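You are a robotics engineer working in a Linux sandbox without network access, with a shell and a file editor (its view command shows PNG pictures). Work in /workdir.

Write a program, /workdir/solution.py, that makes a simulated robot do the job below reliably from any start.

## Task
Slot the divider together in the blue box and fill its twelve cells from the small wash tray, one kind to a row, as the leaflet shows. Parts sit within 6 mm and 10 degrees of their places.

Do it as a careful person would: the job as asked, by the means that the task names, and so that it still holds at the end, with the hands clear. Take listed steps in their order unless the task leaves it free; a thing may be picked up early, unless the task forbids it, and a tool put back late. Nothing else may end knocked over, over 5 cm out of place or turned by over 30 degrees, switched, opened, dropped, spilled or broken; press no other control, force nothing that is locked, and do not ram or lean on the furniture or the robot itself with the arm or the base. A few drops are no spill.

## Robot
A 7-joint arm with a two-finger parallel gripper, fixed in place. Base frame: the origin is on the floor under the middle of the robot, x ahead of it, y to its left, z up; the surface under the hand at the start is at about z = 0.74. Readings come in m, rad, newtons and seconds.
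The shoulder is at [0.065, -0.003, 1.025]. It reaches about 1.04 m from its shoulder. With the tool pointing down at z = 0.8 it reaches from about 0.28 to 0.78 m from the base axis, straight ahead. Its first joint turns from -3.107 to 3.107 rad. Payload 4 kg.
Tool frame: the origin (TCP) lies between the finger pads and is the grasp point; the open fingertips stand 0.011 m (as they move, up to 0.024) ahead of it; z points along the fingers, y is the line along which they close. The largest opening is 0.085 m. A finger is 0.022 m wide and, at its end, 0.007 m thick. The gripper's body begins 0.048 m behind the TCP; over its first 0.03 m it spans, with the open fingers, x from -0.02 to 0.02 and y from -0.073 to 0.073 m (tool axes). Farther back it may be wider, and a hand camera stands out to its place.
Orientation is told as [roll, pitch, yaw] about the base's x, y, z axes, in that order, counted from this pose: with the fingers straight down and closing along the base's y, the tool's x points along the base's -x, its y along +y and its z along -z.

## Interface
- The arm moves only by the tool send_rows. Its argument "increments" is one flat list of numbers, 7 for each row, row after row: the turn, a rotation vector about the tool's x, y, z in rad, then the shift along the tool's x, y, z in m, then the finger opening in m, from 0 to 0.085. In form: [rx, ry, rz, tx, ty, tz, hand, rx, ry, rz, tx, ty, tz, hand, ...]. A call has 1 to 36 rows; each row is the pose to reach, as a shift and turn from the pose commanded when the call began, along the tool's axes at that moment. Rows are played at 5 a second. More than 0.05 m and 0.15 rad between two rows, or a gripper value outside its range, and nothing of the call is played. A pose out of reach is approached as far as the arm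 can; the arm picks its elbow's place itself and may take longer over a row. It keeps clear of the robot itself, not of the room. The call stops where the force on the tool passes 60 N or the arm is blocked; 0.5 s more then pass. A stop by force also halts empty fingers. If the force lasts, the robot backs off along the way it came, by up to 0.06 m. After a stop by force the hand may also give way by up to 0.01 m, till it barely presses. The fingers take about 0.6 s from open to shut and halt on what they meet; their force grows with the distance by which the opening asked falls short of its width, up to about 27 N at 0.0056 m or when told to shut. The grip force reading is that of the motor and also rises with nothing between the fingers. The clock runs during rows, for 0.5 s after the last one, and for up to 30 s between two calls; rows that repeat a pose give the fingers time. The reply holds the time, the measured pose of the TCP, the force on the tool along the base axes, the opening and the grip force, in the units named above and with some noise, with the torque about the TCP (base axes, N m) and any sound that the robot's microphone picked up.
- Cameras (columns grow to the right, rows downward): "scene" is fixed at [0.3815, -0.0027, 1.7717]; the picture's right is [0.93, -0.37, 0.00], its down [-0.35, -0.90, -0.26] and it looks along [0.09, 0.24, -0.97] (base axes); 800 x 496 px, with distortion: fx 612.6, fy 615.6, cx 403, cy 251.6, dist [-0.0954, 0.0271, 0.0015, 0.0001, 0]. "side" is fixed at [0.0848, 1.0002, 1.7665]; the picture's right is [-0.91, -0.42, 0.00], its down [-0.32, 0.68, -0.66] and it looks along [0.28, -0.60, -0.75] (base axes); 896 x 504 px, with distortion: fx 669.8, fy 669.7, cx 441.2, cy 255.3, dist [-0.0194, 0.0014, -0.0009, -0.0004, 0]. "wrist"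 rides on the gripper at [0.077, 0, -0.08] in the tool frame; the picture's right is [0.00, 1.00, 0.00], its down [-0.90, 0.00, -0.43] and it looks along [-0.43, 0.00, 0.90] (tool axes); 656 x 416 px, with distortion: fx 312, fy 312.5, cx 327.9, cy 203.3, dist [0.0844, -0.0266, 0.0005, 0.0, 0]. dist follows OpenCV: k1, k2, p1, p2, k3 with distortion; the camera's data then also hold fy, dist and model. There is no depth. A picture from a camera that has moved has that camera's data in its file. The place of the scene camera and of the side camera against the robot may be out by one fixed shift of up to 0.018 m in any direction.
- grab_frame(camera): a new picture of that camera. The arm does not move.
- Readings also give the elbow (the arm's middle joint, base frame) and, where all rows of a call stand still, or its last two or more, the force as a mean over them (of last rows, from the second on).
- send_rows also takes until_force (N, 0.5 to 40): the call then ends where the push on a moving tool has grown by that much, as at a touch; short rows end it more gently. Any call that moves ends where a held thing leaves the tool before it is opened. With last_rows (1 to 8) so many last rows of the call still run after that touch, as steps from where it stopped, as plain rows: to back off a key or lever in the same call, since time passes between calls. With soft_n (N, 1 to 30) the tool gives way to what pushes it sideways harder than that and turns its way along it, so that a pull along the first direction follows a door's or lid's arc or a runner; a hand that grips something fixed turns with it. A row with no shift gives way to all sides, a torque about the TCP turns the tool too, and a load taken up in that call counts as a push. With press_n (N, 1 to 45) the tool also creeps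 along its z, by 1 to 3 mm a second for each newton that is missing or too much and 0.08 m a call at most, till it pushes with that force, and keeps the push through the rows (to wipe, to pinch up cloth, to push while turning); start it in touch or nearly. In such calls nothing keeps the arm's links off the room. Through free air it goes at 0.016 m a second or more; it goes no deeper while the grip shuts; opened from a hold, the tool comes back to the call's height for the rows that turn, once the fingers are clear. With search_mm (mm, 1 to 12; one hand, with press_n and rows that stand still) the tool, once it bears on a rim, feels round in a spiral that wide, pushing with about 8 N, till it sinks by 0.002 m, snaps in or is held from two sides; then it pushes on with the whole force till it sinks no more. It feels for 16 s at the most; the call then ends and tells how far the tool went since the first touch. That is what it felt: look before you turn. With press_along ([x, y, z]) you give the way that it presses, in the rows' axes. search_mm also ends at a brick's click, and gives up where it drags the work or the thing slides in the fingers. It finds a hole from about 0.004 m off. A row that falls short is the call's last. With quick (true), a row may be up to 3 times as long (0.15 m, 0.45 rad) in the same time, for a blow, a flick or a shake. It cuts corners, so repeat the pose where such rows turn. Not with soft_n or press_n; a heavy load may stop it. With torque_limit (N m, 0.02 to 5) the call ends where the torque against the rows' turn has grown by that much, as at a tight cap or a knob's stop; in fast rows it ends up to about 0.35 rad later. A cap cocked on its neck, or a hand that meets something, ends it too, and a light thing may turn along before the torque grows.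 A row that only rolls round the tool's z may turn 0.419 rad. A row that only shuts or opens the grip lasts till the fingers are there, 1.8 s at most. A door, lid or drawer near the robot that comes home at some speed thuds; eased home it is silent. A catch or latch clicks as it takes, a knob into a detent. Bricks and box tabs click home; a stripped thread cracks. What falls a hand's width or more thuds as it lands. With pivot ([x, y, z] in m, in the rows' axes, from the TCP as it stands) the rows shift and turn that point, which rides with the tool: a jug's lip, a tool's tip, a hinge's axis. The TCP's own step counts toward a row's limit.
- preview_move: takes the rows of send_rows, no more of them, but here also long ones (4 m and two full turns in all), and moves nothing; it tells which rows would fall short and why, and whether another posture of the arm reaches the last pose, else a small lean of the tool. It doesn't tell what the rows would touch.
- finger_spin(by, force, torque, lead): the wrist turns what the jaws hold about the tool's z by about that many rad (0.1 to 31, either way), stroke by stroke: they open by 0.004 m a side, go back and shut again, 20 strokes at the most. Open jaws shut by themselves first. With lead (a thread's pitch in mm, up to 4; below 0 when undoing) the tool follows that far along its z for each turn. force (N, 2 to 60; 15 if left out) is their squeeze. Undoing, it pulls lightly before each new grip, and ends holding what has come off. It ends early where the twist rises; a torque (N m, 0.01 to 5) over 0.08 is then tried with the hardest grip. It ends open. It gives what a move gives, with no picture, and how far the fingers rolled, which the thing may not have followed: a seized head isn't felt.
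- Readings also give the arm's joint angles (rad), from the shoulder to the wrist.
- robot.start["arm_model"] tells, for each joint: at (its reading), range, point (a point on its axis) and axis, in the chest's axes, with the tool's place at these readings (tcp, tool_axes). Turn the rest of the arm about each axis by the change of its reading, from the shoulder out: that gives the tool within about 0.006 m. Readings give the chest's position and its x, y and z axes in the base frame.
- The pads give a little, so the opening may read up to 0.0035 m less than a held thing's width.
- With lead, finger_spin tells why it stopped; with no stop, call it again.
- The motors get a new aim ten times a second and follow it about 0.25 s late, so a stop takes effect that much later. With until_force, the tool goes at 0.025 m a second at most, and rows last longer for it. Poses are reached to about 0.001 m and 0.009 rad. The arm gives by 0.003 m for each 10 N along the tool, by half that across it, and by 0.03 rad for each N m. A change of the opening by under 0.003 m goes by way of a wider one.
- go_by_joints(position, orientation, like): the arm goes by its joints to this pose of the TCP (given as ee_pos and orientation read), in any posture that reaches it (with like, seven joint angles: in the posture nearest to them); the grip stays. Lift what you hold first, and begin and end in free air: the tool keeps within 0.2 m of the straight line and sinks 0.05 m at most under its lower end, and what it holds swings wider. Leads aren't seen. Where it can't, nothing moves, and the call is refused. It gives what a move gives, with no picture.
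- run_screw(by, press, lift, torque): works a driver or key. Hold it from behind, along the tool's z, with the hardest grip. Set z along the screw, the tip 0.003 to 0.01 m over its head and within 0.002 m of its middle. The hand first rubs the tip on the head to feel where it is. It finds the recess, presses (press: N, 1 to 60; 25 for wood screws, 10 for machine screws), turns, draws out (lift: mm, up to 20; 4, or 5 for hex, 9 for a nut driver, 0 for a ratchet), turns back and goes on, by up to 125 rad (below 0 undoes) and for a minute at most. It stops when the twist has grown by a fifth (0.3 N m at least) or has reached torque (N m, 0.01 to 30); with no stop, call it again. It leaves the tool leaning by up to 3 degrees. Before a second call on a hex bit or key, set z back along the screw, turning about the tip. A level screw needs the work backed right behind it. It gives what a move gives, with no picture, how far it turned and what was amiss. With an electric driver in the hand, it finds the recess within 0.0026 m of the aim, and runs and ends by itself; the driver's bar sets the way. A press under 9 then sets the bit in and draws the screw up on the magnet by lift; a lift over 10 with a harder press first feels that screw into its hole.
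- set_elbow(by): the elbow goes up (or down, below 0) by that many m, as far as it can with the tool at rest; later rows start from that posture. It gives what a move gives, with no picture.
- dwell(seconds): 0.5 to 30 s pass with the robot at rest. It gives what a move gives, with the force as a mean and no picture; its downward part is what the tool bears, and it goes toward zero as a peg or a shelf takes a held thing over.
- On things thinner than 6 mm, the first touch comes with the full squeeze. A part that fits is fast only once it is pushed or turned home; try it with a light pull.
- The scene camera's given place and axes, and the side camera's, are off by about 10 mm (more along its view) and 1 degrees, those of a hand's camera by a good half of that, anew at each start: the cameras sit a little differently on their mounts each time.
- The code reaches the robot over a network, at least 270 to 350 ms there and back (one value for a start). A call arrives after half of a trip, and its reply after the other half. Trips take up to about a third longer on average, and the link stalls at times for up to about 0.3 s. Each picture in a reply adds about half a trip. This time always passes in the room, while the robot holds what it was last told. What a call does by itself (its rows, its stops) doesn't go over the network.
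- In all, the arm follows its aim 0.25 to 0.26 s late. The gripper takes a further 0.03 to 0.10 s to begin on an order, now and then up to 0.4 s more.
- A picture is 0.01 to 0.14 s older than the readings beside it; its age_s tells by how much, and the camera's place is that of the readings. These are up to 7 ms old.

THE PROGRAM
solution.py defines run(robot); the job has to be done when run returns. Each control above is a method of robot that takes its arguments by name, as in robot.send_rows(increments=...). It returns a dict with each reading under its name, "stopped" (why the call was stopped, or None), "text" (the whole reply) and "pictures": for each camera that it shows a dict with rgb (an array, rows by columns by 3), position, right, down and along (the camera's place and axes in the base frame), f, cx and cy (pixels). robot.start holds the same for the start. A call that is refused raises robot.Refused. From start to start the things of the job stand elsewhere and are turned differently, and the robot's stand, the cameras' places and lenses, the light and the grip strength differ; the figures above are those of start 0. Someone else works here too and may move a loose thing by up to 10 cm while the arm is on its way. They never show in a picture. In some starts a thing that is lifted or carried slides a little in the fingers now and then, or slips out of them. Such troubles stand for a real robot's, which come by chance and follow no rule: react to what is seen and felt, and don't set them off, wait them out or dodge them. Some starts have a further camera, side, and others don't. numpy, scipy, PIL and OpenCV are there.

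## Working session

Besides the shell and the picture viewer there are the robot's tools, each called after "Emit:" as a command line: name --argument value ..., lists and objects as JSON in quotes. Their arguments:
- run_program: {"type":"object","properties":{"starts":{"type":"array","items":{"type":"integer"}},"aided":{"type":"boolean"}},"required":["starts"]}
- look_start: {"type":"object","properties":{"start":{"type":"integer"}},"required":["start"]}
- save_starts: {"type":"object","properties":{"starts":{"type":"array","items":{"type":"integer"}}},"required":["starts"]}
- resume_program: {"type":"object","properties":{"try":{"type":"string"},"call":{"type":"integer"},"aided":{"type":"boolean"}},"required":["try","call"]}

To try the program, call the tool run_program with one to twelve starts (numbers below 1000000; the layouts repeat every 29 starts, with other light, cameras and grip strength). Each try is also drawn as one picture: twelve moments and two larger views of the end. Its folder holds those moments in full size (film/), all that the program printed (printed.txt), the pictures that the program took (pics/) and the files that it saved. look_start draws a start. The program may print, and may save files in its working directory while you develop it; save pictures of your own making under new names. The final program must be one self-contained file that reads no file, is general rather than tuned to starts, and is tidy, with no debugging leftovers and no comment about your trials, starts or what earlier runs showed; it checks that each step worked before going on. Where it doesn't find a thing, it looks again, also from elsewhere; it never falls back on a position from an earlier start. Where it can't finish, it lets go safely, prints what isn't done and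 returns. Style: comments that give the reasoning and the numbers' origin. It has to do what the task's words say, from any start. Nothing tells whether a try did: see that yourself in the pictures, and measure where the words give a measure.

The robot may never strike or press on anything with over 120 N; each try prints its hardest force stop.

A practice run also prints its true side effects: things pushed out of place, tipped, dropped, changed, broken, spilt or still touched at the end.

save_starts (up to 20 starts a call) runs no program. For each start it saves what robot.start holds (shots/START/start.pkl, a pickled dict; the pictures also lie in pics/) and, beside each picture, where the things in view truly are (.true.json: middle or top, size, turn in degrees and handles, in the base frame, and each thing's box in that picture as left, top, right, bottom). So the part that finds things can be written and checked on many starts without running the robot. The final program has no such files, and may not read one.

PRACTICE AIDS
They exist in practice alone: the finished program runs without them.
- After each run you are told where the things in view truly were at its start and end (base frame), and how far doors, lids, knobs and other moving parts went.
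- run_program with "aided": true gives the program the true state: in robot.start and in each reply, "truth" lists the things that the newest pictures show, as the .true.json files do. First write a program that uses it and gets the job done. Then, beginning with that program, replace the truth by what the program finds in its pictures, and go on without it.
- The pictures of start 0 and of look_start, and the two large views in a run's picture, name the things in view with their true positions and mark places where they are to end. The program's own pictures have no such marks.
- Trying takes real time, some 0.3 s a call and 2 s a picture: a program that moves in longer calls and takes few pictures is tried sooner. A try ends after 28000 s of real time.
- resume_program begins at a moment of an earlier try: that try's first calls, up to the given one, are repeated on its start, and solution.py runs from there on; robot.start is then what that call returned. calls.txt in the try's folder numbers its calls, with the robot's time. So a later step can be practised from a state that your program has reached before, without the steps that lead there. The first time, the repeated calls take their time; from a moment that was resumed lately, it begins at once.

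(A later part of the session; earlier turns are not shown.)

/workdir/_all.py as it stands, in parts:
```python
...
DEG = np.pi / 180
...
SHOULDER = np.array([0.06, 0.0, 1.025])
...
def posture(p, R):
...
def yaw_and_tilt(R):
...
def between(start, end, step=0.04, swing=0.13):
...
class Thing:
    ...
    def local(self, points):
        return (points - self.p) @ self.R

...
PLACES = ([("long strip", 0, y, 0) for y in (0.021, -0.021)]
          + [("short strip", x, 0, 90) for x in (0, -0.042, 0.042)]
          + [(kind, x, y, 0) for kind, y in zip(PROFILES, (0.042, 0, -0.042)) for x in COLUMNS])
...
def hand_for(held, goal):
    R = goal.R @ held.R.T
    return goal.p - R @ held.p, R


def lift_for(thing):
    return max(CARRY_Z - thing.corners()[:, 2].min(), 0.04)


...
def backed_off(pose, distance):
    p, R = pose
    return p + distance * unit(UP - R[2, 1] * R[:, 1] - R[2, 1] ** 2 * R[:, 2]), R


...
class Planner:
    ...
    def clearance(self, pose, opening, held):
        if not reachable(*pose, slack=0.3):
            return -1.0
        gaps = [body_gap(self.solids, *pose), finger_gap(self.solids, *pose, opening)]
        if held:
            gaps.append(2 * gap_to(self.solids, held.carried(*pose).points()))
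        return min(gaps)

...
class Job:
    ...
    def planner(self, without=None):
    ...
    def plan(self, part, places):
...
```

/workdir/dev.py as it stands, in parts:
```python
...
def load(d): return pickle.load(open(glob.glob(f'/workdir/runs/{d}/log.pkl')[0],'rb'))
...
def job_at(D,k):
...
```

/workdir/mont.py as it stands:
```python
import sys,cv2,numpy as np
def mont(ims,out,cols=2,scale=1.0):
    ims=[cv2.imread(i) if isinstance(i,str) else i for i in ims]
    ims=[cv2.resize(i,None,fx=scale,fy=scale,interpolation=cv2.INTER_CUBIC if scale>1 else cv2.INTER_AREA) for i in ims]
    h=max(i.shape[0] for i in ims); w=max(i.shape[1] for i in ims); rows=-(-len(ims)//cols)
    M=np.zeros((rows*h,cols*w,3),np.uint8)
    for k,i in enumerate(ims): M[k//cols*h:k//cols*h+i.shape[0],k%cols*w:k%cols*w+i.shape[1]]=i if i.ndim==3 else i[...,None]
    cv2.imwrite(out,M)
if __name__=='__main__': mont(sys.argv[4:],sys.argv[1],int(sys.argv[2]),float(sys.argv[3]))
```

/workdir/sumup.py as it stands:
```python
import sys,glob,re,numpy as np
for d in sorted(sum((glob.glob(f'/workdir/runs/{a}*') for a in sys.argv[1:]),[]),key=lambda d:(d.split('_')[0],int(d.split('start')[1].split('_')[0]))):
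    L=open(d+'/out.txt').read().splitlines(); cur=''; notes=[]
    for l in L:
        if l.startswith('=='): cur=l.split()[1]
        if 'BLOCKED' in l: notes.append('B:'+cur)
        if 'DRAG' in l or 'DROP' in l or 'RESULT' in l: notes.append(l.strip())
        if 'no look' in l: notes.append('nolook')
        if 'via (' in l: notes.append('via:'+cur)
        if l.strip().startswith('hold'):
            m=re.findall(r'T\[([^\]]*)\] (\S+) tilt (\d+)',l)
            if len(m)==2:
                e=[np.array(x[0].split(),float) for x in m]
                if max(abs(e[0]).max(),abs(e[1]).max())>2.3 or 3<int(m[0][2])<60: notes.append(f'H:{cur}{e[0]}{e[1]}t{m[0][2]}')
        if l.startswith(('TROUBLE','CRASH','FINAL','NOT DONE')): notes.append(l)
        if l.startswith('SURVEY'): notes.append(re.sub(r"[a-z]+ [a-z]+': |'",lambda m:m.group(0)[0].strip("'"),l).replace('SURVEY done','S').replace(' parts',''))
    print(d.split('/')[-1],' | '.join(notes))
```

Emit:
run_program --starts '[1,17,2,4,6,7]' --aided true

```text
start 1: the program ran to its end; ended at 1385 s after 617 calls; force stops 0; side effects: none; picture: runs/014_start1/film.png
truly, at the start (base frame, m): blue divider box middle [0.453, 0.478, 0.763], turned 44.0 degrees; long divider strip middle [0.393, 0.641, 0.771], turned -66.0 degrees; long divider strip middle [0.359, 0.626, 0.771], turned -66.0 degrees; short divider strip middle [0.324, 0.61, 0.771], turned -66.0 degrees; short divider strip middle [0.289, 0.595, 0.771], turned -66.0 degrees; short divider strip middle [0.254, 0.579, 0.771], turned -66.0 degrees; brass hose tail middle [0.761, 0.184, 0.77], turned 17.0 degrees; brass hose tail middle [0.538, 0.378, 0.77], turned 16.0 degrees; brass hose tail middle [0.474, 0.257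, 0.77], turned -63.0 degrees; brass hose tail middle [0.888, 0.277, 0.77], turned 83.0 degrees; red capped nipple middle [0.705, 0.122, 0.769], turned -127.0 degrees; red capped nipple middle [0.581, 0.156, 0.769], turned 110.0 degrees; red capped nipple middle [0.538, 0.196, 0.769], turned 18.0 degrees; red capped nipple middle [0.852, 0.371, 0.769], turned 54.0 degrees; green collared coupling middle [0.697, 0.225, 0.774], turned -176.0 degrees; green collared coupling middle [0.604, 0.425, 0.768], turned -78.0 degrees
truly, at the end (base frame, m): blue divider box middle [0.452, 0.479, 0.763], turned 44.0 degrees; long divider strip middle [0.438, 0.494, 0.765], turned -136.0 degrees; long divider strip middle [0.467, 0.465, 0.765], turned -136.0 degrees; short divider strip middle [0.452, 0.479, 0.765], turned -46.0 degrees; short divider strip middle [0.329, 0.376, 0.741], turned 135.0 degrees; short divider strip middle [0.422, 0.45, 0.765], turned -46.0 degrees; brass hose tail middle [0.761, 0.184, 0.77], turned 17.0 degrees; brass hose tail middle [0.538, 0.378, 0.77], turned 16.0 degrees; brass hose tail middle [0.474, 0.257, 0.77], turned -63.0 degrees; brass hose tail middle [0.888, 0.277, 0.77], turned 83.0 degrees; red capped nipple middle [0.705, 0.122, 0.769], turned -127.0 degrees; red capped nipple middle [0.581, 0.156, 0.769], turned 110.0 degrees; red capped nipple middle [0.538, 0.196, 0.769], turned 18.0 degrees; red capped nipple middle [0.852, 0.371, 0.769], turned 54.0 degrees; green collared coupling middle [0.697, 0.225, 0.774], turned -176.0 degrees; green collared coupling middle [0.604, 0.425, 0.768], turned -78.0 degrees
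a short strip slipped from the fingers; looking again
a short strip is not where it was; looking again
a short strip is not where it was; looking again
no clear way for the hand; looking again
no clear way for the hand; looking again
no clear way for the hand; looking again
no clear way for the hand; looking again
no clear way for the hand; looking again
no clear way for the hand; looking again
no clear way for the hand; looking again
no clear way for the hand; looking again
Not in place: 1 x short strip, 4 x hose tail, 4 x red nipple, 4 x green coupling

start 17: the program ran to its end; ended at 897 s after 449 calls; force stops 0; side effects: none; picture: runs/014_start17/film.png
truly, at the start (base frame, m): blue divider box middle [0.539, 0.425, 0.763], turned -45.0 degrees; long divider strip middle [0.391, 0.543, 0.771], turned -63.0 degrees; long divider strip middle [0.357, 0.526, 0.771], turned -63.0 degrees; short divider strip middle [0.324, 0.509, 0.771], turned -63.0 degrees; short divider strip middle [0.29, 0.492, 0.771], turned -63.0 degrees; short divider strip middle [0.256, 0.474, 0.771], turned -63.0 degrees; brass hose tail middle [0.865, 0.264, 0.77], turned 180.0 degrees; brass hose tail middle [0.746, 0.089, 0.77], turned 97.0 degrees; brass hose tail middle [0.487, 0.266, 0.77], turned 139.0 degrees; brass hose tail middle [0.583, 0.192, 0.776], turned 164.0 degrees; red capped nipple middle [0.628, 0.055, 0.769], turned 109.0 degrees; red capped nipple middle [0.572, 0.285, 0.769], turned 28.0 degrees; red capped nipple middle [0.659, 0.269, 0.775], turned 146.0 degrees; red capped nipple middle [0.794, 0.331, 0.769], turned -39.0 degrees; green collared coupling middle [0.7, 0.004, 0.768], turned -106.0 degrees; green collared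 coupling middle [0.541, 0.133, 0.768], turned -65.0 degrees
truly, at the end (base frame, m): blue divider box middle [0.541, 0.424, 0.763], turned -45.0 degrees; long divider strip middle [0.556, 0.439, 0.765], turned 135.0 degrees; long divider strip middle [0.526, 0.41, 0.765], turned 135.0 degrees; short divider strip middle [0.571, 0.395, 0.765], turned -135.0 degrees; short divider strip middle [0.541, 0.425, 0.765], turned -135.0 degrees; short divider strip middle [0.511, 0.454, 0.765], turned -135.0 degrees; brass hose tail middle [0.615, 0.408, 0.776], turned 136.0 degrees; brass hose tail middle [0.528, 0.499, 0.776], turned 136.0 degrees; brass hose tail middle [0.586, 0.439, 0.776], turned 135.0 degrees; brass hose tail middle [0.557, 0.47, 0.776], turned -165.0 degrees; red capped nipple middle [0.526, 0.439, 0.775], turned 134.0 degrees; red capped nipple middle [0.557, 0.41, 0.775], turned -43.0 degrees; red capped nipple middle [0.586, 0.38, 0.775], turned 137.0 degrees; red capped nipple middle [0.498, 0.469, 0.775], turned 14.0 degrees; green collared coupling middle [0.558, 0.348, 0.774], turned 78.0 degrees; green collared coupling middle [0.498, 0.409, 0.774], turned -45.0 degrees
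the fingers missed a green coupling; looking again

start 2: the program ran to its end; ended at 868 s after 443 calls; force stops 0; side effects: none; picture: runs/014_start2/film.png
truly, at the start (base frame, m): blue divider box middle [0.47, 0.443, 0.763], turned -43.0 degrees; long divider strip middle [0.293, 0.636, 0.771], turned -55.0 degrees; long divider strip middle [0.261, 0.615, 0.771], turned -55.0 degrees; short divider strip middle [0.23, 0.593, 0.771], turned -55.0 degrees; short divider strip middle [0.199, 0.571, 0.771], turned -55.0 degrees; short divider strip middle [0.168, 0.549, 0.771], turned -55.0 degrees; brass hose tail middle [0.418, 0.343, 0.77], turned 160.0 degrees; brass hose tail middle [0.52, 0.088, 0.77], turned -82.0 degrees; brass hose tail middle [0.776, 0.278, 0.77], turned -96.0 degrees; brass hose tail middle [0.477, 0.228, 0.776], turned 164.0 degrees; red capped nipple middle [0.362, 0.265, 0.769], turned -20.0 degrees; red capped nipple middle [0.629, 0.304, 0.775], turned 150.0 degrees; red capped nipple middle [0.563, 0.05, 0.769], turned -127.0 degrees; red capped nipple middle [0.634, 0.098, 0.769], turned 113.0 degrees; green collared coupling middle [0.752, 0.412, 0.768], turned -47.0 degrees; green collared coupling middle [0.591, 0.342, 0.774], turned 160.0 degrees
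truly, at the end (base frame, m): blue divider box middle [0.469, 0.445, 0.763], turned -43.0 degrees; long divider strip middle [0.455, 0.43, 0.765], turned 137.0 degrees; long divider strip middle [0.483, 0.461, 0.765], turned -43.0 degrees; short divider strip middle [0.438, 0.474, 0.765], turned -133.0 degrees; short divider strip middle [0.5, 0.417, 0.765], turned -133.0 degrees; short divider strip middle [0.47, 0.445, 0.765], turned -133.0 degrees; brass hose tail middle [0.452, 0.518, 0.776], turned -162.0 degrees; brass hose tail middle [0.515, 0.462, 0.776], turned -41.0 degrees; brass hose tail middle [0.544, 0.432, 0.776], turned -104.0 degrees; brass hose tail middle [0.483, 0.491, 0.776], turned -163.0 degrees; red capped nipple middle [0.486, 0.429, 0.775], turned -42.0 degrees; red capped nipple middle [0.516, 0.403, 0.775], turned 142.0 degrees; red capped nipple middle [0.424, 0.487, 0.775], turned -102.0 degrees; red capped nipple middle [0.452, 0.461, 0.775], turned -42.0 degrees; green collared coupling middle [0.487, 0.371, 0.774], turned 17.0 degrees; green collared coupling middle [0.395, 0.458, 0.774], turned -163.0 degrees
a red nipple does not sit as it should; looking again

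start 4: the program ran to its end; ended at 1011 s after 523 calls; force stops 0; side effects: none; picture: runs/014_start4/film.png
truly, at the start (base frame, m): blue divider box middle [0.424, 0.494, 0.763], turned -132.0 degrees; long divider strip middle [0.307, 0.625, 0.771], turned -74.0 degrees; long divider strip middle [0.27, 0.614, 0.771], turned -74.0 degrees; short divider strip middle [0.234, 0.603, 0.771], turned -74.0 degrees; short divider strip middle [0.197, 0.593, 0.771], turned -74.0 degrees; short divider strip middle [0.161, 0.582, 0.771], turned -74.0 degrees; brass hose tail middle [0.533, 0.45, 0.77], turned -153.0 degrees; brass hose tail middle [0.55, 0.301, 0.776], turned 157.0 degrees; brass hose tail middle [0.814, 0.282, 0.77], turned 113.0 degrees; brass hose tail middle [0.692, 0.165, 0.77], turned 9.0 degrees; red capped nipple middle [0.329, 0.382, 0.769], turned -121.0 degrees; red capped nipple middle [0.449, 0.32, 0.769], turned 168.0 degrees; red capped nipple middle [0.518, 0.379, 0.769], turned 180.0 degrees; red capped nipple middle [0.659, 0.119, 0.769], turned 132.0 degrees; green collared coupling middle [0.798, 0.379, 0.768], turned -138.0 degrees; green collared coupling middle [0.392, 0.274, 0.768], turned -80.0 degrees
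truly, at the end (base frame, m): blue divider box middle [0.425, 0.494, 0.763], turned -132.0 degrees; long divider strip middle [0.409, 0.509, 0.765], turned -132.0 degrees; long divider strip middle [0.44, 0.48, 0.765], turned -132.0 degrees; short divider strip middle [0.453, 0.526, 0.765], turned -42.0 degrees; short divider strip middle [0.424, 0.494, 0.765], turned -42.0 degrees; short divider strip middle [0.396, 0.464, 0.765], turned -42.0 degrees; brass hose tail middle [0.436, 0.568, 0.776], turned -132.0 degrees; brass hose tail middle [0.352, 0.476, 0.776], turned 168.0 degrees; brass hose tail middle [0.407, 0.538, 0.776], turned 108.0 degrees; brass hose tail middle [0.378, 0.507, 0.776], turned -132.0 degrees; red capped nipple middle [0.437, 0.51, 0.775], turned -131.0 degrees; red capped nipple middle [0.41, 0.478, 0.775], turned 167.0 degrees; red capped nipple middle [0.382, 0.447, 0.775], turned 168.0 degrees; red capped nipple middle [0.467, 0.543, 0.775], turned 168.0 degrees; green collared coupling middle [0.47, 0.483, 0.774], turned -71.0 degrees; green collared coupling middle [0.413, 0.421, 0.774], turned -16.0 degrees
a hose tail does not sit as it should; looking again
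a red nipple does not sit as it should; looking again
a green coupling does not sit as it should; looking again
the box was moved; looking again

start 6: the program ran to its end; ended at 803 s after 416 calls; force stops 0; side effects: none; picture: runs/014_start6/film.png
truly, at the start (base frame, m): blue divider box middle [0.516, 0.413, 0.763], turned -53.0 degrees; long divider strip middle [0.351, 0.602, 0.771], turned -71.0 degrees; long divider strip middle [0.315, 0.589, 0.771], turned -71.0 degrees; short divider strip middle [0.279, 0.577, 0.771], turned -71.0 degrees; short divider strip middle [0.244, 0.564, 0.771], turned -71.0 degrees; short divider strip middle [0.208, 0.552, 0.771], turned -71.0 degrees; brass hose tail middle [0.669, 0.075, 0.77], turned -123.0 degrees; brass hose tail middle [0.43, 0.311, 0.77], turned -1.0 degrees; brass hose tail middle [0.449, 0.169, 0.77], turned 46.0 degrees; brass hose tail middle [0.34, 0.305, 0.77], turned 53.0 degrees; red capped nipple middle [0.795, 0.33, 0.769], turned -67.0 degrees; red capped nipple middle [0.572, 0.035, 0.769], turned 0.0 degrees; red capped nipple middle [0.588, 0.194, 0.775], turned -51.0 degrees; red capped nipple middle [0.737, 0.16, 0.769], turned 138.0 degrees; green collared coupling middle [0.496, 0.092, 0.768], turned -175.0 degrees; green collared coupling middle [0.484, 0.279, 0.768], turned -9.0 degrees
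truly, at the end (base frame, m): blue divider box middle [0.516, 0.411, 0.763], turned -53.0 degrees; long divider strip middle [0.532, 0.424, 0.765], turned -53.0 degrees; long divider strip middle [0.499, 0.399, 0.765], turned -53.0 degrees; short divider strip middle [0.49, 0.445, 0.765], turned -143.0 degrees; short divider strip middle [0.515, 0.412, 0.765], turned -143.0 degrees; short divider strip middle [0.541, 0.378, 0.765], turned -143.0 degrees; brass hose tail middle [0.588, 0.387, 0.776], turned 67.0 degrees; brass hose tail middle [0.511, 0.486, 0.776], turned 7.0 degrees; brass hose tail middle [0.536, 0.453, 0.776], turned 66.0 degrees; brass hose tail middle [0.563, 0.42, 0.776], turned 66.0 degrees; red capped nipple middle [0.555, 0.36, 0.775], turned 6.0 degrees; red capped nipple middle [0.503, 0.428, 0.775], turned 4.0 degrees; red capped nipple middle [0.528, 0.394, 0.775], turned -53.0 degrees; red capped nipple middle [0.478, 0.46, 0.775], turned 128.0 degrees; green collared coupling middle [0.472, 0.402, 0.774], turned -173.0 degrees; green collared coupling middle [0.521, 0.335, 0.774], turned 6.0 degrees

start 7: the program ran to its end; ended at 799 s after 409 calls; force stops 0; side effects: none; picture: runs/014_start7/film.png
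truly, at the start (base frame, m): blue divider box middle [0.565, 0.384, 0.763], turned -50.0 degrees; long divider strip middle [0.424, 0.563, 0.771], turned -46.0 degrees; long divider strip middle [0.397, 0.536, 0.771], turned -46.0 degrees; short divider strip middle [0.37, 0.51, 0.771], turned -46.0 degrees; short divider strip middle [0.343, 0.483, 0.771], turned -46.0 degrees; short divider strip middle [0.315, 0.456, 0.771], turned -46.0 degrees; brass hose tail middle [0.597, 0.087, 0.77], turned -134.0 degrees; brass hose tail middle [0.621, 0.231, 0.776], turned 157.0 degrees; brass hose tail middle [0.735, 0.192, 0.776], turned 141.0 degrees; brass hose tail middle [0.498, 0.213, 0.77], turned -25.0 degrees; red capped nipple middle [0.9, 0.299, 0.769], turned 56.0 degrees; red capped nipple middle [0.873, 0.188, 0.769], turned 22.0 degrees; red capped nipple middle [0.393, 0.387, 0.769], turned 141.0 degrees; red capped nipple middle [0.802, 0.133, 0.769], turned -144.0 degrees; green collared coupling middle [0.711, 0.025, 0.768], turned 89.0 degrees; green collared coupling middle [0.755, 0.065, 0.768], turned -113.0 degrees
truly, at the end (base frame, m): blue divider box middle [0.563, 0.385, 0.763], turned -50.0 degrees; long divider strip middle [0.579, 0.398, 0.765], turned 130.0 degrees; long divider strip middle [0.547, 0.371, 0.765], turned 131.0 degrees; short divider strip middle [0.59, 0.353, 0.765], turned -139.0 degrees; short divider strip middle [0.563, 0.385, 0.765], turned -140.0 degrees; short divider strip middle [0.535, 0.417, 0.765], turned -139.0 degrees; brass hose tail middle [0.608, 0.396, 0.776], turned -108.0 degrees; brass hose tail middle [0.637, 0.364, 0.776], turned 128.0 degrees; brass hose tail middle [0.553, 0.46, 0.776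], turned -169.0 degrees; brass hose tail middle [0.581, 0.428, 0.776], turned 9.0 degrees; red capped nipple middle [0.602, 0.339, 0.775], turned 129.0 degrees; red capped nipple middle [0.521, 0.432, 0.775], turned 10.0 degrees; red capped nipple middle [0.549, 0.402, 0.775], turned 130.0 degrees; red capped nipple middle [0.577, 0.367, 0.775], turned -170.0 degrees; green collared coupling middle [0.491, 0.406, 0.774], turned 67.0 degrees; green collared coupling middle [0.571, 0.31, 0.774], turned 70.0 degrees
```

```bash
cd /workdir; python sumup.py 014; grep -n -v "play\|   pic" runs/014_start1/out.txt | cut -c1-220 | sed -n 1,110p
```

```text
014_start1 S 0 {r4, g4, h4, l2, s3} [] | TROUBLE a short strip slipped from the fingers | S 3 {g4, r4, h4, s3} [(short strip, 89), (short strip, 30), (short strip, 4)] | TROUBLE a short strip is not where it was | S 3 {g4, r4, h4, s2} [(short strip, 89)] | DRAG [-24.15   6.46   0.  ] | DRAG [-24.15   6.46   0.  ] | DRAG [24.15 -6.46  0.  ] | TROUBLE a short strip is not where it was | S 3 {g4, r4, h4, s2} [(short strip, 92)] | via:short | TROUBLE no clear way for the hand | S 4 {g4, h4, r4, s3} [(short strip, 88), (short strip, 88), (short strip, 88)] | TROUBLE no clear way for the hand | S 4 {r4, g4, h4, s2} [(short strip, 88), (short strip, 88)] | TROUBLE no clear way for the hand | S 4 {h4, g4, r4, s2} [(short strip, 89), (short strip, 91)] | TROUBLE no clear way for the hand | S 4 {h4, r4, g4, s3} [(short strip, 89), (short strip, 89), (short strip, 88)] | TROUBLE no clear way for the hand | S 4 {g4, r4, h4, s2} [(short strip, 89), (short strip, 89)] | TROUBLE no clear way for the hand | S 4 {r4, g4, h4, s2} [(short strip, 89), (short strip, 88)] | TROUBLE no clear way for the hand | S 4 {g4, r4, h4, s3} [(short strip,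 89), (short strip, 89), (short strip, 88)] | TROUBLE no clear way for the hand | S 4 {r4, h4, g4, s3} [(short strip, 88), (short strip, 88), (short strip, 88)] | NOT DONE {'short strip': 1, 'hose tail': 4, 'red nipple': 4, 'green coupling': 4}
014_start2 S 0 {g4, r4, h4, l2, s3} [] | TROUBLE a red nipple does not sit as it should | S 13 {g4} [] | FINAL 15 worst mm/yaw/tilt [2.35 5.   0.  ]
014_start4 S 0 {g4, r4, h4, s3, l2} [] | TROUBLE a hose tail does not sit as it should | S 7 {g4, r4, h2} [] | TROUBLE a red nipple does not sit as it should | S 12 {g4, r1} [] | TROUBLE a green coupling does not sit as it should | TROUBLE the box was moved | S 14 {g3} [] | FINAL 15 worst mm/yaw/tilt [2.19 4.   0.  ]
014_start6 S 0 {g4, r4, h4, s3, l2} [] | FINAL 15 worst mm/yaw/tilt [2.24 3.   0.  ]
014_start7 S 0 {r4, g4, h4, l2, s3} [] | H:red[ 0.  -1.1  0.1][ 0.1 -1.1  0.1]t7 | FINAL 15 worst mm/yaw/tilt [2.71 3.   1.  ]
014_start17 S 0 {r4, g4, h4, l2, s3} [] | TROUBLE the fingers missed a green coupling | S 14 {g3} [] | FINAL 15 worst mm/yaw/tilt [2.78 3.   0.  ]
30:box [452.71 478.12 740.  ] 44.39 fix [-0.2   1.94 -7.25 -3.67  4.19  0.14] [0.98 0.98 0.98 1.   0.99 0.95 0.96 0.95]
31:SURVEY done 0 parts {'red nipple': 4, 'green coupling': 4, 'hose tail': 4, 'long strip': 2, 'short strip': 3} []
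32:== long strip [0.36 0.63 0.75] 0
33:   plan pitch 10 0.023 via None
38:   above [-0.04 -0.44  0.  ] 0.309 1.0 0.825 T[-0.9  0.4  0. ] 0.0 tilt 0
47:   hold [-0.54 -0.12 -0.09] [-0. -0.  0.] 1.0 T[0.3 0.9 0.9] -0.5 tilt 0 T[-0.1  0.6  0.9] -0.5 tilt 0
48:   box [ 0.09 -0.07  0.  ] -0.014 0.99 T[-0.2  0.1  0. ] 0.4 tilt 0
59:   box [-0.74  0.96  0.  ] 0.155 0.986 T[-1.4  0.3  0. ] -0.5 tilt 0
60:   seated? ('long strip', 0, -0.021, 0) [-0.73  0.15  0.  ] -0.046 0.983 T[-0.3 -0.1  0. ] -0.5 tilt 0
61:== long strip [0.39 0.64 0.75] 0
62:   plan pitch 20 0.023 via None
67:   above [0.5  0.45 0.  ] 0.063 0.924 0.897 T[-0.6  0.4  0. ] -0.1 tilt 0
76:   hold [-0.13 -0.13 -0.05] [-0. -0. -0.] 1.0 T[0.1 0.8 0. ] 0.4 tilt 0 T[-0.1  0.8  0.1] 0.4 tilt 0
77:   box [0.42 0.09 0.  ] 0.008 0.964 T[-1.1  0.7  0. ] -0.5 tilt 0
88:   box [-0.3   0.67  0.  ] -0.076 0.991 T[-0.8 -0.1  0. ] 0.5 tilt 0
89:   seated? ('long strip', 0, 0.021, 0) [-0.5   0.29  0.  ] -0.153 0.938 T[-1.1  0.8  0. ] 0.3 tilt 0
90:== short strip [0.25 0.58 0.75] 0
91:   plan pitch 0 0.023 via None
96:   above [ 0.24 -0.41  0.  ] 0.148 0.823 0.744 T[-0.3  0.7  0. ] 0.0 tilt 0
107:   hold [-0.23 -0.11 -0.  ] [-0.  0. -0.] 0.965 T[-1.1  0.6  0.7] 0.3 tilt 0 T[-1.   0.4  0.7] 0.3 tilt 0
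108:   box [0.36 0.14 0.  ] 0.052 0.973 T[-0.7  0.3  0. ] 0.5 tilt 0
118:   box [ 0.21 -0.21  0.  ] -0.092 0.97 T[-0.4  0.3  0. ] 0.4 tilt 0
119:   seated? ('short strip', -0.042, 0, 90) [0.59 0.17 0.  ] -0.173 0.835 T[-0.9  0.2  0. ] 0.2 tilt 0
120:== short strip [0.29 0.59 0.75] 0
121:   plan pitch 0 0.023 via None
126:   above [ 0.21 -0.49  0.  ] 0.133 0.859 0.793 T[-0.7  0.1  0. ] -0.0 tilt 0
135:TROUBLE a short strip slipped from the fingers
165:box [451.63 479.5  740.  ] 44.417 fix [-0.2   1.94 -7.25 -3.67  4.19  0.14] [0.99 1.   1.   0.99 1.   0.98 0.97 0.98 0.97]
166:   seated? ('long strip', 0, 0.021, 0) [ 0.61 -0.07  0.  ] 0.017 0.67 T[-0.6  0.9  0. ] 0.4 tilt 0
167:   seated? ('short strip', -0.042, 0, 90) [-0.63  0.38  0.  ] 0.199 0.693 T[-0.2 -0.6  0. ] 0.6 tilt 0
168:   seated? ('long strip', 0, -0.021, 0) [0.49 0.45 0.  ] -0.137 0.727 T[-0.6  0.2  0. ] -0.7 tilt 0
169:      try fit_fallen short strip [0.29 0.6  0.76] 89.372 [0.4  1.25]
170:      try fit_fallen short strip [0.3  0.61 0.74] 29.746 [0.42 0.56]
171:      try fit_fallen short strip [0.32 0.61 0.75] 4.447 [0.55 0.87]
172:      try fit_fallen short strip [0.29 0.6  0.77] 63.581 [0.39 0.16]
173:      try fit_fallen short strip [0.31 0.61 0.77] 65.598 [0.13 0.09]
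174:      try fit_fallen short strip [0.3  0.6  0.76] 41.358 [0.48 0.1 ]
175:SURVEY done 3 parts {'green coupling': 4, 'red nipple': 4, 'hose tail': 4, 'short strip': 3} [('short strip', 89), ('short strip', 30), ('short strip', 4)]
176:== short strip [0.29 0.6  0.76] 89
183:   inspect [0.29 0.6  0.76] 90.932 0.589 1.102 T[  2.    1.9 -11.1] 0.2 tilt 90
184:== short strip [0.3  0.61 0.74] 30
191:   inspect [0.29 0.6  0.77] 146.346 0.176 0.668 T[ -7.7  -3.  -10.3] 0.4 tilt 90
192:TROUBLE a short strip is not where it was
222:box [451.5  479.36 740.  ] 44.422 fix [-0.2   1.94 -7.25 -3.67  4.19  0.14] [0.98 0.92 1.   0.99 1.   0.94 0.97 0.95]
223:   seated? ('long strip', 0, 0.021, 0) [ 0.68 -0.08  0.  ] -0.036 0.588 T[-0.7  0.8  0. ] 0.4 tilt 0
224:   seated? ('short strip', -0.042, 0, 90) [-0.46  0.19  0.  ] 0.088 0.698 T[-0.3 -0.5  0. ] 0.5 tilt 0
225:   seated? ('long strip', 0, -0.021, 0) [0.63 0.36 0.  ] -0.007 0.631 T[-0.6  0.1  0. ] -0.6 tilt 0
226:      try fit_fallen short strip [0.28 0.6  0.77] 88.804 [0.57 1.26]
227:      try fit_fallen short strip [0.32 0.61 0.75] 1.088 [0.48 0.86]
228:      try fit_fallen short strip [0.31 0.62 0.72] 45.496 [0.22 0.32]
229:      try fit_fallen short strip [0.31 0.6  0.75] 21.285 [0.2  0.21]
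230:SURVEY done 3 parts {'green coupling': 4, 'red nipple': 4, 'hose tail': 4, 'short strip': 2} [('short strip', 89)]
231:== short strip [0.28 0.6  0.77] 89
238:   inspect [0.29 0.6  0.77] 88.692 0.784 1.248 T[-0.6  0.   1.8] 0.4 tilt 90
239:== short strip [0.32 0.61 0.75] 1
240:   DRAG [-24.15   6.46   0.  ]
247:== short strip [0.27 0.62 0.77] 89
254:   inspect [0.28 0.61 0.77] 89.69 0.811 1.237 T[-1.1  0.3  1.8] -0.0 tilt 90
255:== short strip [0.32 0.61 0.75] 1
256:   DRAG [-24.15   6.46   0.  ]
263:== short strip [0.26 0.63 0.77] 90
270:   inspect [0.27 0.63 0.77] 89.032 0.934 1.185 T[-0.5  0.3  1.8] -0.3 tilt 90
271:== short strip [0.32 0.61 0.75] 1
272:   DRAG [24.15 -6.46  0.  ]
279:== short strip [0.28 0.61 0.77] 89
286:   inspect [0.27 0.62 0.77] 89.518 0.896 1.27 T[-0.8  0.1  1.3] 0.0 tilt 90
287:== short strip [0.32 0.61 0.75] 1
288:   plan pitch 0 0.023 via None
293:   above [ 0.93 -0.43 -0.01] -0.545 0.488 1.029 T[-0.4  0.8  0.7] -0.2 tilt 0
294:TROUBLE a short strip is not where it was
323:box [451.64 479.48 740.  ] 44.416 fix [-0.2   1.94 -7.25 -3.67  4.19  0.14] [1.   0.98 1.   0.94 0.96 0.98 0.95]
324:   seated? ('long strip', 0, 0.021, 0) [ 0.52 -0.13  0.  ] 0.052 0.6 T[-0.6  0.7  0. ] 0.5 tilt 0
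325:   seated? ('short strip', -0.042, 0, 90) [0.69 0.35 0.  ] 0.099 0.739 T[-1.1  0.3  0. ] 0.5 tilt 0
326:   seated? ('long strip', 0, -0.021, 0) [0.51 0.42 0.  ] -0.121 0.686 T[-0.6  0.1  0. ] -0.7 tilt 0
327:      try fit_fallen short strip [0.31 0.64 0.77] 92.372 [0.71 1.24]
328:      try fit_fallen short strip [0.32 0.61 0.75] 1.051 [0.57 1.  ]
329:      try fit_fallen short strip [0.3  0.62 0.77] 78.061 [0.18 0.19]
330:      try fit_fallen short strip [0.3  0.62 0.75] 19.58 [0.1 0.1]
331:SURVEY done 3 parts {'green coupling': 4, 'red nipple': 4, 'hose tail': 4, 'short strip': 2} [('short strip', 92)]
332:== short strip [0.31 0.64 0.77] 92
339:   inspect [0.27 0.62 0.77] 89.389 0.854 1.27 T[-0.8  0.1  1.2] 0.1 tilt 90
340:== short strip [0.32 0.61 0.75] 1
341:   plan pitch 0 0.023 via None
346:   above [0.61 0.21 0.  ] -0.217 0.575 1.052 T[-0.6  0.8  0.8] -0.3 tilt 0
356:   hold [ 0.31 -0.1   0.  ] [ 0. -0.  0.] 0.965 T[-1.   0.3  1.9] -0.0 tilt 1 T[-1.3  0.4  1.9] -0.0 tilt 1
357:   box [-0.09 -0.12  0.  ] 0.012 0.98 T[-0.3  0.3  0. ] 0.4 tilt 0
368:   box [ 0.17 -0.07  0.  ] -0.078 0.973 T[-0.2  0.4  0. ] 0.3 tilt 0
369:   seated? ('short strip', 0, 0, 90) [0.08 0.19 0.  ] -0.074 0.575 T[-0.4  0.3  0. ] 0.3 tilt 0
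370:== short strip [0.27 0.62 0.77] 89
377:   inspect [0.27 0.62 0.77] 89.972 0.929 1.214 T[-0.4  0.3  1.4] 0.3 tilt 90
378:   plan pitch 180 0.058 via (array([-0.52,  0.02,  0.  ]), 90)
392:   lean [-0.46 -2.91 -0.47] [ 0.26 -3.12  0.52] [-0.04 -0.02 -0.  ]
396:== short strip [0.34 0.39 0.74] 90
403:   inspect [0.34 0.39 0.74] 90.0 0.942 1.163 T[-0.5  0.4  0.5] -0.0 tilt 90
404:   plan pitch 45 0.023 via None
405:TROUBLE no clear way for the hand
434:box [451.63 479.47 740.  ] 44.364 fix [-0.2   1.94 -7.25 -3.67  4.19  0.14] [0.99 1.   1.   0.99 0.91 0.95 0.97 0.95]
435:   seated? ('long strip', 0, 0.021, 0) [ 0.21 -0.04  0.  ] 0.09 0.562 T[-0.9  0.6  0. ] 0.5 tilt 0
436:   seated? ('short strip', -0.042, 0, 90) [0.89 0.24 0.  ] 0.146 0.687 T[-1.2  0.6  0. ] 0.5 tilt 0
437:   seated? ('long strip', 0, -0.021, 0) [0.27 0.17 0.  ] -0.033 0.631 T[-0.6 -0.2  0. ] 0.3 tilt 0
438:   seated? ('short strip', 0, 0, 90) [-0.55 -0.03  0.  ] 0.622 0.493 T[0.  0.1 0. ] 1.0 tilt 0
439:      try fit_fallen short strip [0.32 0.36 0.74] 88.364 [0.94 1.02]
440:      try fit_fallen short strip [0.32 0.36 0.74] 88.341 [0.94 0.47]
441:      try fit_fallen short strip [0.32 0.36 0.74] 88.364 [0.95 0.49]
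442:SURVEY done 4 parts {'green coupling': 4, 'hose tail': 4, 'red nipple': 4, 'short strip': 3} [('short strip', 88), ('short strip', 88), ('short strip', 88)]
443:== short strip [0.32 0.36 0.74] 88
450:   inspect [0.34 0.39 0.74] 90.0 0.875 0.542 T[-0.6  0.6  0.5] 0.1 tilt 90
451:   plan pitch 45 0.023 via None
452:TROUBLE no clear way for the hand
481:box [451.72 479.65 740.  ] 44.353 fix [-0.2   1.94 -7.25 -3.67  4.19  0.14] [0.99 0.98 1.   1.   0.93 0.98 0.98]
```

```bash
cd /workdir && sed -n 120,136p runs/014_start1/out.txt | cut -c1-200; grep -n "pic" runs/014_start1/out.txt | sed -n '44,50p'; grep -B3 "TROUBLE" runs/014_start[24]/out.txt | cut -c1-200; grep "seated" runs/014_start{2,4,6,7,17}/out.txt | sed -E 's/.*\] (\S+) (\S+) T.*/\2/' | sort -n | head -30 | tr '\n' ' '
```

```text
== short strip [0.29 0.59 0.75] 0
   plan pitch 0 0.023 via None
   play 8  t 196.1 err [-0.61 -0.59 -1.18] [-4.79  2.08  6.08] z 0.954 F [-0.2 -0.1  0.7] w 0.011 
   pic 25 strip
   play 8  t 199.0 err [-0.25 -0.44 -0.88] [-2.52 -2.88  0.42] z 0.955 F [0.3 0.4 0. ] w 0.011 
   pic 26 strip
   above [ 0.21 -0.49  0.  ] 0.133 0.859 0.793 T[-0.7  0.1  0. ] -0.0 tilt 0
   play 5  t 201.5 err [ 0.36 -1.11 -0.8 ] [-2.64  1.02  0.75] z 0.862 F [ 0.5  0.6 -0.1] w 0.023 
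   play 3  t 202.9 err [-0.21 -1.1  -0.8 ] [-2.64  1.01  0.42] z 0.832 F [-0.2 -0.1  0.1] w 0.023 
   play 9 {'until_force': 4.0} t 205.6 err [-0.21 -0.7  -0.9 ] [-2.64  1.01  0.42] z 0.792 F [-0.3  0.1  0.3] w 0.023 
   play 1 {'until_force': 4.0} t 206.6 err [0.19 0.8  1.  ] [-1.83 -0.81  0.42] z 0.794 F [ 0.4 -0.2  0. ] w 0.023 
   play 1 {'until_force': 4.0} t 207.7 err [-0.11 -0.6  -0.7 ] [-1.83 -0.81  0.42] z 0.792 F [0.5 0.5 0.2] w 0.023 
   play 4  t 209.7 err [-0.11 -0.5  -0.3 ] [-1.83 -0.81  0.42] z 0.793 F [ 0.2 -0.2  1.4] w 0.003 
   play 6 {'until_force': 12} t 211.8 err [-0.31 -0.4  -0.6 ] [-1.83 -0.81  0.42] z 0.817 F [0.3 0.4 0. ] w 0.003 
   play 4  t 213.5 err [-0.51 -0.1   0.  ] [-1.83 -0.81  0.42] z 0.863 F [ 0.1 -0.3 -0.1] w 0.0 
TROUBLE a short strip slipped from the fingers
   play 4  t 214.5 err [-0.51 -0.2  -0.3 ] [-1.83 -0.81  0.42] z 0.862 F [ 0.6  0.1 -0.3] w 0.0 stopped in row 1: the held thing left the tool; th
186:   pic 43 inspect
188:   pic 44 inspect
190:   pic 45 inspect
197:   pic 46 survey
199:   pic 47 survey
201:   pic 48 survey
203:   pic 49 survey
runs/014_start2/out.txt-   pic 56 done
runs/014_start2/out.txt-   box [-0.07 -0.07  0.  ] 0.006 0.962 T[0.1 0.5 0. ] 0.4 tilt 0
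runs/014_start2/out.txt-   seated? ('red nipple', 0.063, 0, 0) [0.43 0.34 0.  ] 8.068 0.577 T[-0.  -0.2 -0. ] 3.5 tilt 0
runs/014_start2/out.txt:TROUBLE a red nipple does not sit as it should
--
runs/014_start4/out.txt-   pic 38 done
runs/014_start4/out.txt-   box [ 0.11 -0.38  0.  ] -0.052 0.984 T[-0.6  1.1  0. ] -0.1 tilt 0
runs/014_start4/out.txt-   seated? ('hose tail', -0.021, 0.042, 0) [3.03 2.47 0.  ] -2.289 0.343 T[1.4 4.5 0. ] -2.3 tilt 0
runs/014_start4/out.txt:TROUBLE a hose tail does not sit as it should
--
runs/014_start4/out.txt-   pic 66 done
runs/014_start4/out.txt-   box [-0.41 -0.24  0.  ] -0.004 0.968 T[-0.9  0.7  0. ] -0.1 tilt 0
runs/014_start4/out.txt-   seated? ('red nipple', -0.063, 0, 0) [0.2  0.21 0.  ] 8.013 0.859 T[-0.1  1.3  0. ] 7.9 tilt 0
runs/014_start4/out.txt:TROUBLE a red nipple does not sit as it should
--
runs/014_start4/out.txt-   pic 85 done
runs/014_start4/out.txt-   box [-0.03 -0.25  0.  ] 0.044 0.976 T[-1.   1.1  0. ] -0.1 tilt 0
runs/014_start4/out.txt-   seated? ('green coupling', -0.063, -0.042, 0) [0.22 0.66 0.  ] -12.152 0.875 T[-0.3 -0.2 -0.5] -8.2 tilt 0
runs/014_start4/out.txt:TROUBLE a green coupling does not sit as it should
--
runs/014_start4/out.txt-   pic 97 box
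runs/014_start4/out.txt-   play 15  t 808.9 err [-0.38 -0.33  0.3 ] [ 0.81 -4.59  0.75] z 0.944 F [ 0.2  0.3 -0.2] w 0.009 
runs/014_start4/out.txt-   pic 98 box
runs/014_start4/out.txt:TROUBLE the box was moved
0.343 0.51 0.524 0.545 0.551 0.556 0.562 0.567 0.567 0.567 0.569 0.571 0.577 0.578 0.584 0.595 0.616 0.622 0.624 0.635 0.637 0.643 0.647 0.651 0.653 0.657 0.659 0.667 0.67 0.673 
```

View /workdir/runs/014_start1/film.png

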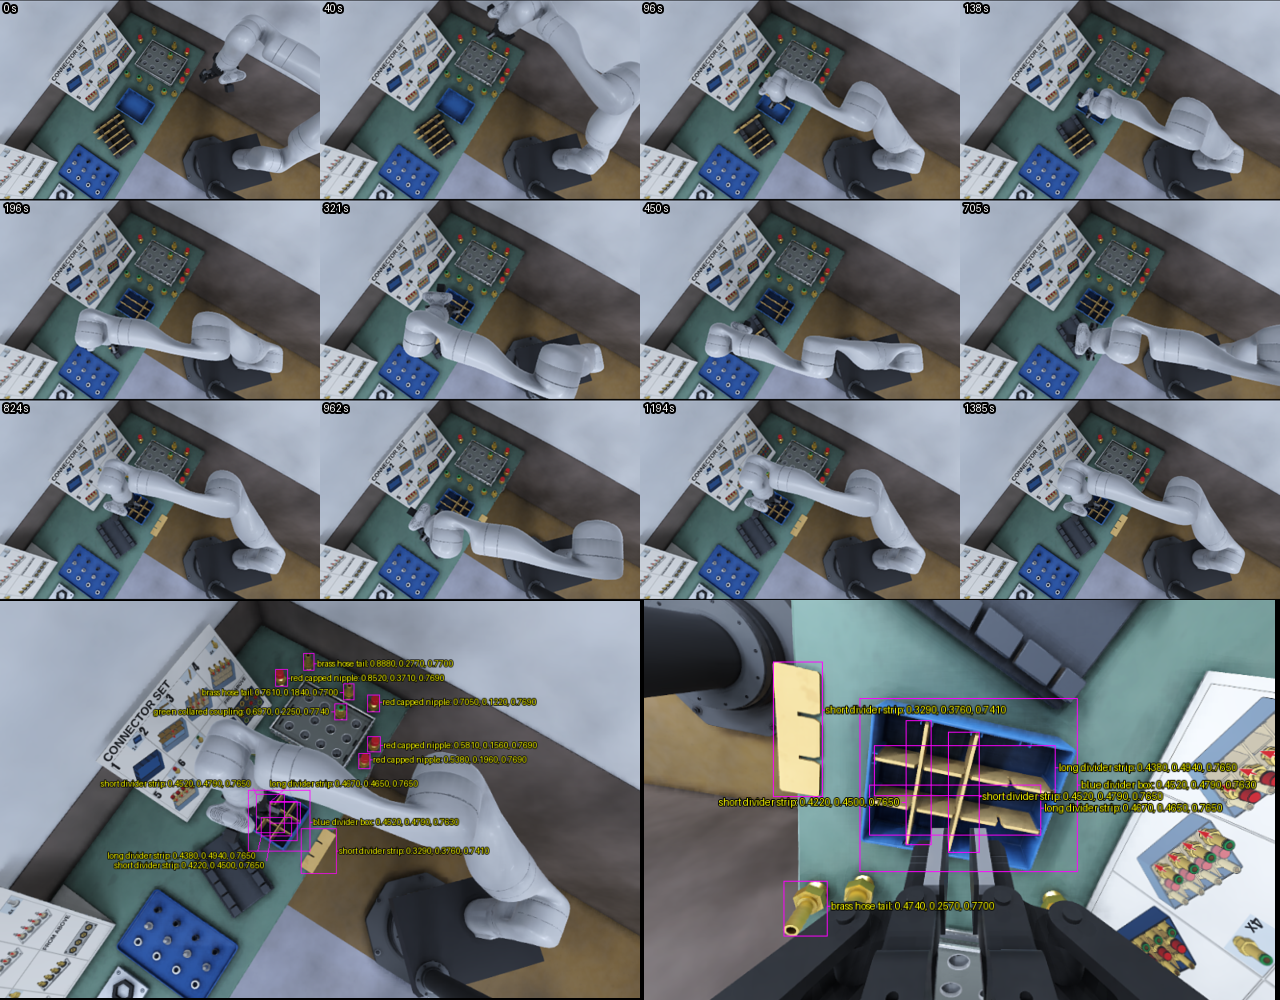

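```bash
cd /workdir && sed -n 376,406p runs/014_start1/out.txt | cut -c1-200; cat > t30.py <<'E'
from dev import *
D=load('014_start1')
k=int(sys.argv[1]); j=job_at(D,k); j.bumps=[]
part=[p for p in j.parts if 'strip' in p.kind][0]
print(part.p,part.lean/DEG, j.bench.local(SHOULDER))
held,opening,goal=j.plan(part,[p for p in PLACES if p[0]==part.kind and p not in j.done])
above=backed_off(hand_for(held,part),lift_for(part))
print(j.bench.local(above[0]), j.bench.R.T@above[1], posture(*above), yaw_and_tilt(above[1]))
P=j.planner()
for pose in between(j.arm.aim,above):
    print(j.bench.local(pose[0]), posture(*pose), P.clearance(pose,opening,None))
E
python t30.py $(sed -n 396,404p runs/014_start1/out.txt | grep pic | tail -1 | awk '{print $2}')
```

```text
   pic 95 inspect
   inspect [0.27 0.62 0.77] 89.972 0.929 1.214 T[-0.4  0.3  1.4] 0.3 tilt 90
   plan pitch 180 0.058 via (array([-0.52,  0.02,  0.  ]), 90)
   play 9  t 643.1 err [-0.65 -0.6   1.12] [-0.71 -2.01  5.73] z 0.866 F [ 0.3 -0.3  0.9] w 0.058 
   play 3  t 644.5 err [-0.26  0.2   0.7 ] [-1.57 -0.21  7.61] z 0.838 F [ 0.5 -0.5  0.5] w 0.058 
   play 9 {'until_force': 4.0} t 647.1 err [ 0.02 -0.51  0.4 ] [-1.57 -0.21  7.61] z 0.797 F [-1.3 -0.4 -1.2] w 0.058 
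   play 4  t 649.0 err [ 0.02 -0.41  0.8 ] [-1.57 -0.21  7.61] z 0.798 F [-0.5 -0.6  0.7] w 0.044 
   play 5 {'until_force': 2} t 650.8 err [-0.28 -0.51  0.3 ] [-1.57 -0.21  7.61] z 0.793 F [ 0.   0.8 -0.4] w 0.044 
   play 4  t 652.7 err [-0.18 -0.51  0.4 ] [-1.57 -0.21  7.61] z 0.793 F [-0.9 -1.3 -0.1] w 0.038 
   play 5 {'until_force': 12} t 654.5 err [-0.67 -0.11  0.8 ] [-1.57 -0.21  7.61] z 0.819 F [0.1 0.  0.5] w 0.038 
   play 4  t 656.2 err [-0.17 -0.21  0.53] [-1.57 -0.21  7.61] z 0.862 F [0.6 0.3 0.3] w 0.038 
   play 25  t 662.0 err [ 0.96 -0.49  0.61] [0.14 0.14 5.18] z 0.845 F [ 0.2 -0.6 -0.5] w 0.038 
   play 4  t 663.7 err [ 0.56 -0.09  0.51] [0.14 0.14 7.18] z 0.845 F [-0.4 -0.2 -0.6] w 0.038 
   play 13 {'until_force': 4.0} t 667.1 err [ 0.26 -0.19  0.11] [0.14 0.14 7.18] z 0.782 F [-0.8  0.6 -0.1] w 0.038 
   play 14 {'until_force': 3} t 670.1 err [ 0.66  0.01 10.01] [0.14 0.14 7.18] z 0.765 F [ 0.  -0.2  0.5] w 0.038 stopped in row 11: the force on the tool changed b
   play 4  t 671.7 err [0.  0.  1.4] [ 1.38 -1.36  1.48] z 0.765 F [-0.9 -0.4  1.5] w 0.038 
   lean [-0.46 -2.91 -0.47] [ 0.26 -3.12  0.52] [-0.04 -0.02 -0.  ]
   play 4  t 673.6 err [-0.3 -0.2 -0. ] [ 1.37 -1.36 -4.52] z 0.763 F [ 0.9  0.5 -0.4] w 0.046 
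   play 5 {'until_force': 12} t 675.4 err [-0.3 -0.6 -0.2] [ 1.37 -1.36 -4.52] z 0.783 F [ 0.2 -0.1 -0.5] w 0.046 
   play 4  t 677.0 err [-0.7   0.   -0.33] [ 1.34 -4.14 -5.03] z 0.842 F [ 1.  -0.4  0.4] w 0.046 
== short strip [0.34 0.39 0.74] 90
   play 5  t 679.0 err [ 0.41 -0.07  0.48] [ 4.81  1.3  -3.09] z 0.879 F [0.  0.3 0.7] w 0.046 
   pic 96 inspect
   play 15  t 683.3 err [-0.13  0.25 -0.02] [-0.24 -2.45 -3.31] z 0.879 F [-0.3  0.1 -0.7] w 0.046 
   pic 97 inspect
   play 15  t 687.7 err [ 0.04 -0.   -0.02] [ 0.2  -5.46 -1.66] z 0.879 F [ 0.4 -0.1  0.1] w 0.046 
   pic 98 inspect
   inspect [0.34 0.39 0.74] 90.0 0.942 1.163 T[-0.5  0.4  0.5] -0.0 tilt 90
   plan pitch 45 0.023 via None
TROUBLE no clear way for the hand
   play 4  t 691.8 err [0.04 0.2  0.08] [ 0.2  -5.46 -1.66] z 0.879 F [0.9 0.6 0. ] w 0.046 
[0.34 0.39 0.74] 90.0 [-0.44 -0.45  0.28]
[-0.45 -0.09  0.  ] [[-0.71  0.   -0.71]
 [-0.71 -0.    0.71]
 [ 0.    1.    0.  ]] (array([-0.18,  1.61,  0.  ,  2.08, -1.42,  1.48, -1.03]), np.float64(0.3834093933667187)) (np.float64(-0.0003738927737859233), array([1.57, 0.  , 0.  ]))
[-0.54 -0.01  0.13] (array([ 0.98,  0.49,  0.  ,  1.85, -0.04,  0.71,  1.68]), np.float64(0.4504336752471012)) 0.04
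[-0.53 -0.01  0.12] (array([ 0.95,  0.45,  0.  ,  1.97, -0.08,  0.53,  1.77]), np.float64(0.4148456280248093)) 0.04
[-0.53 -0.02  0.11] (array([ 0.93,  0.43,  0.  ,  2.09, -0.2 ,  0.35,  1.94]), np.float64(0.379333722662875)) 0.04
[-0.52 -0.02  0.11] (array([ 0.89,  0.42,  0.  ,  2.21, -0.61,  0.19,  2.42]), np.float64(0.3444943398169757)) 0.04
[-0.52 -0.03  0.1 ] (array([ 0.83,  0.44,  0.  ,  2.31, -1.84,  0.17, -2.55]), np.float64(0.3111193176386106)) 0.04
[-0.51 -0.03  0.09] (array([ 0.77,  0.48,  0.  ,  2.41, -2.37,  0.35, -1.92]), np.float64(0.2802747248393076)) -1.0
[-0.51 -0.04  0.08] (array([ 0.68,  0.56,  0.  ,  2.5 , -2.49,  0.58, -1.67]), np.float64(0.2533824278570475)) -1.0
[-0.5  -0.04  0.07] (array([ 0.58,  0.67,  0.  ,  2.57, -2.49,  0.81, -1.5 ]), np.float64(0.23223879394313773)) -1.0
[-0.49 -0.05  0.07] (array([ 0.47,  0.8 ,  0.  ,  2.61, -2.43,  1.03, -1.34]), np.float64(0.21882469906876773)) -1.0
[-0.49 -0.05  0.06] (array([ 0.35,  0.95,  0.  ,  2.62, -2.33,  1.2 , -1.19]), np.float64(0.21476240889241116)) -1.0
[-0.48 -0.06  0.05] (array([ 0.23,  1.09,  0.  ,  2.6 , -2.2 ,  1.3 , -1.06]), np.float64(0.22059063097630646)) -1.0
[-0.48 -0.06  0.04] (array([ 0.12,  1.2 ,  0.  ,  2.56, -2.06,  1.35, -0.97]), np.float64(0.2354635605227787)) -1.0
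[-0.47 -0.07  0.03] (array([ 0.03,  1.3 ,  0.  ,  2.48, -1.92,  1.37, -0.92]), np.float64(0.2575979727538153)) 0.032798496131191304
[-0.47 -0.07  0.03] (array([-0.05,  1.39,  0.  ,  2.4 , -1.77,  1.38, -0.92]), np.float64(0.28500299582919564)) 0.03463478090424808
[-0.46 -0.08  0.02] (array([-0.11,  1.46,  0.  ,  2.3 , -1.64,  1.4 , -0.94]), np.float64(0.31594604842883073)) 0.03503819453757229
[-0.46 -0.08  0.01] (array([-0.15,  1.54,  0.  ,  2.19, -1.52,  1.43, -0.98]), np.float64(0.34908184900610895)) 0.03494797731516236
[-0.45 -0.09  0.  ] (array([-0.18,  1.61,  0.  ,  2.08, -1.42,  1.48, -1.03]), np.float64(0.3834093933667188)) 0.03914463733136142
```

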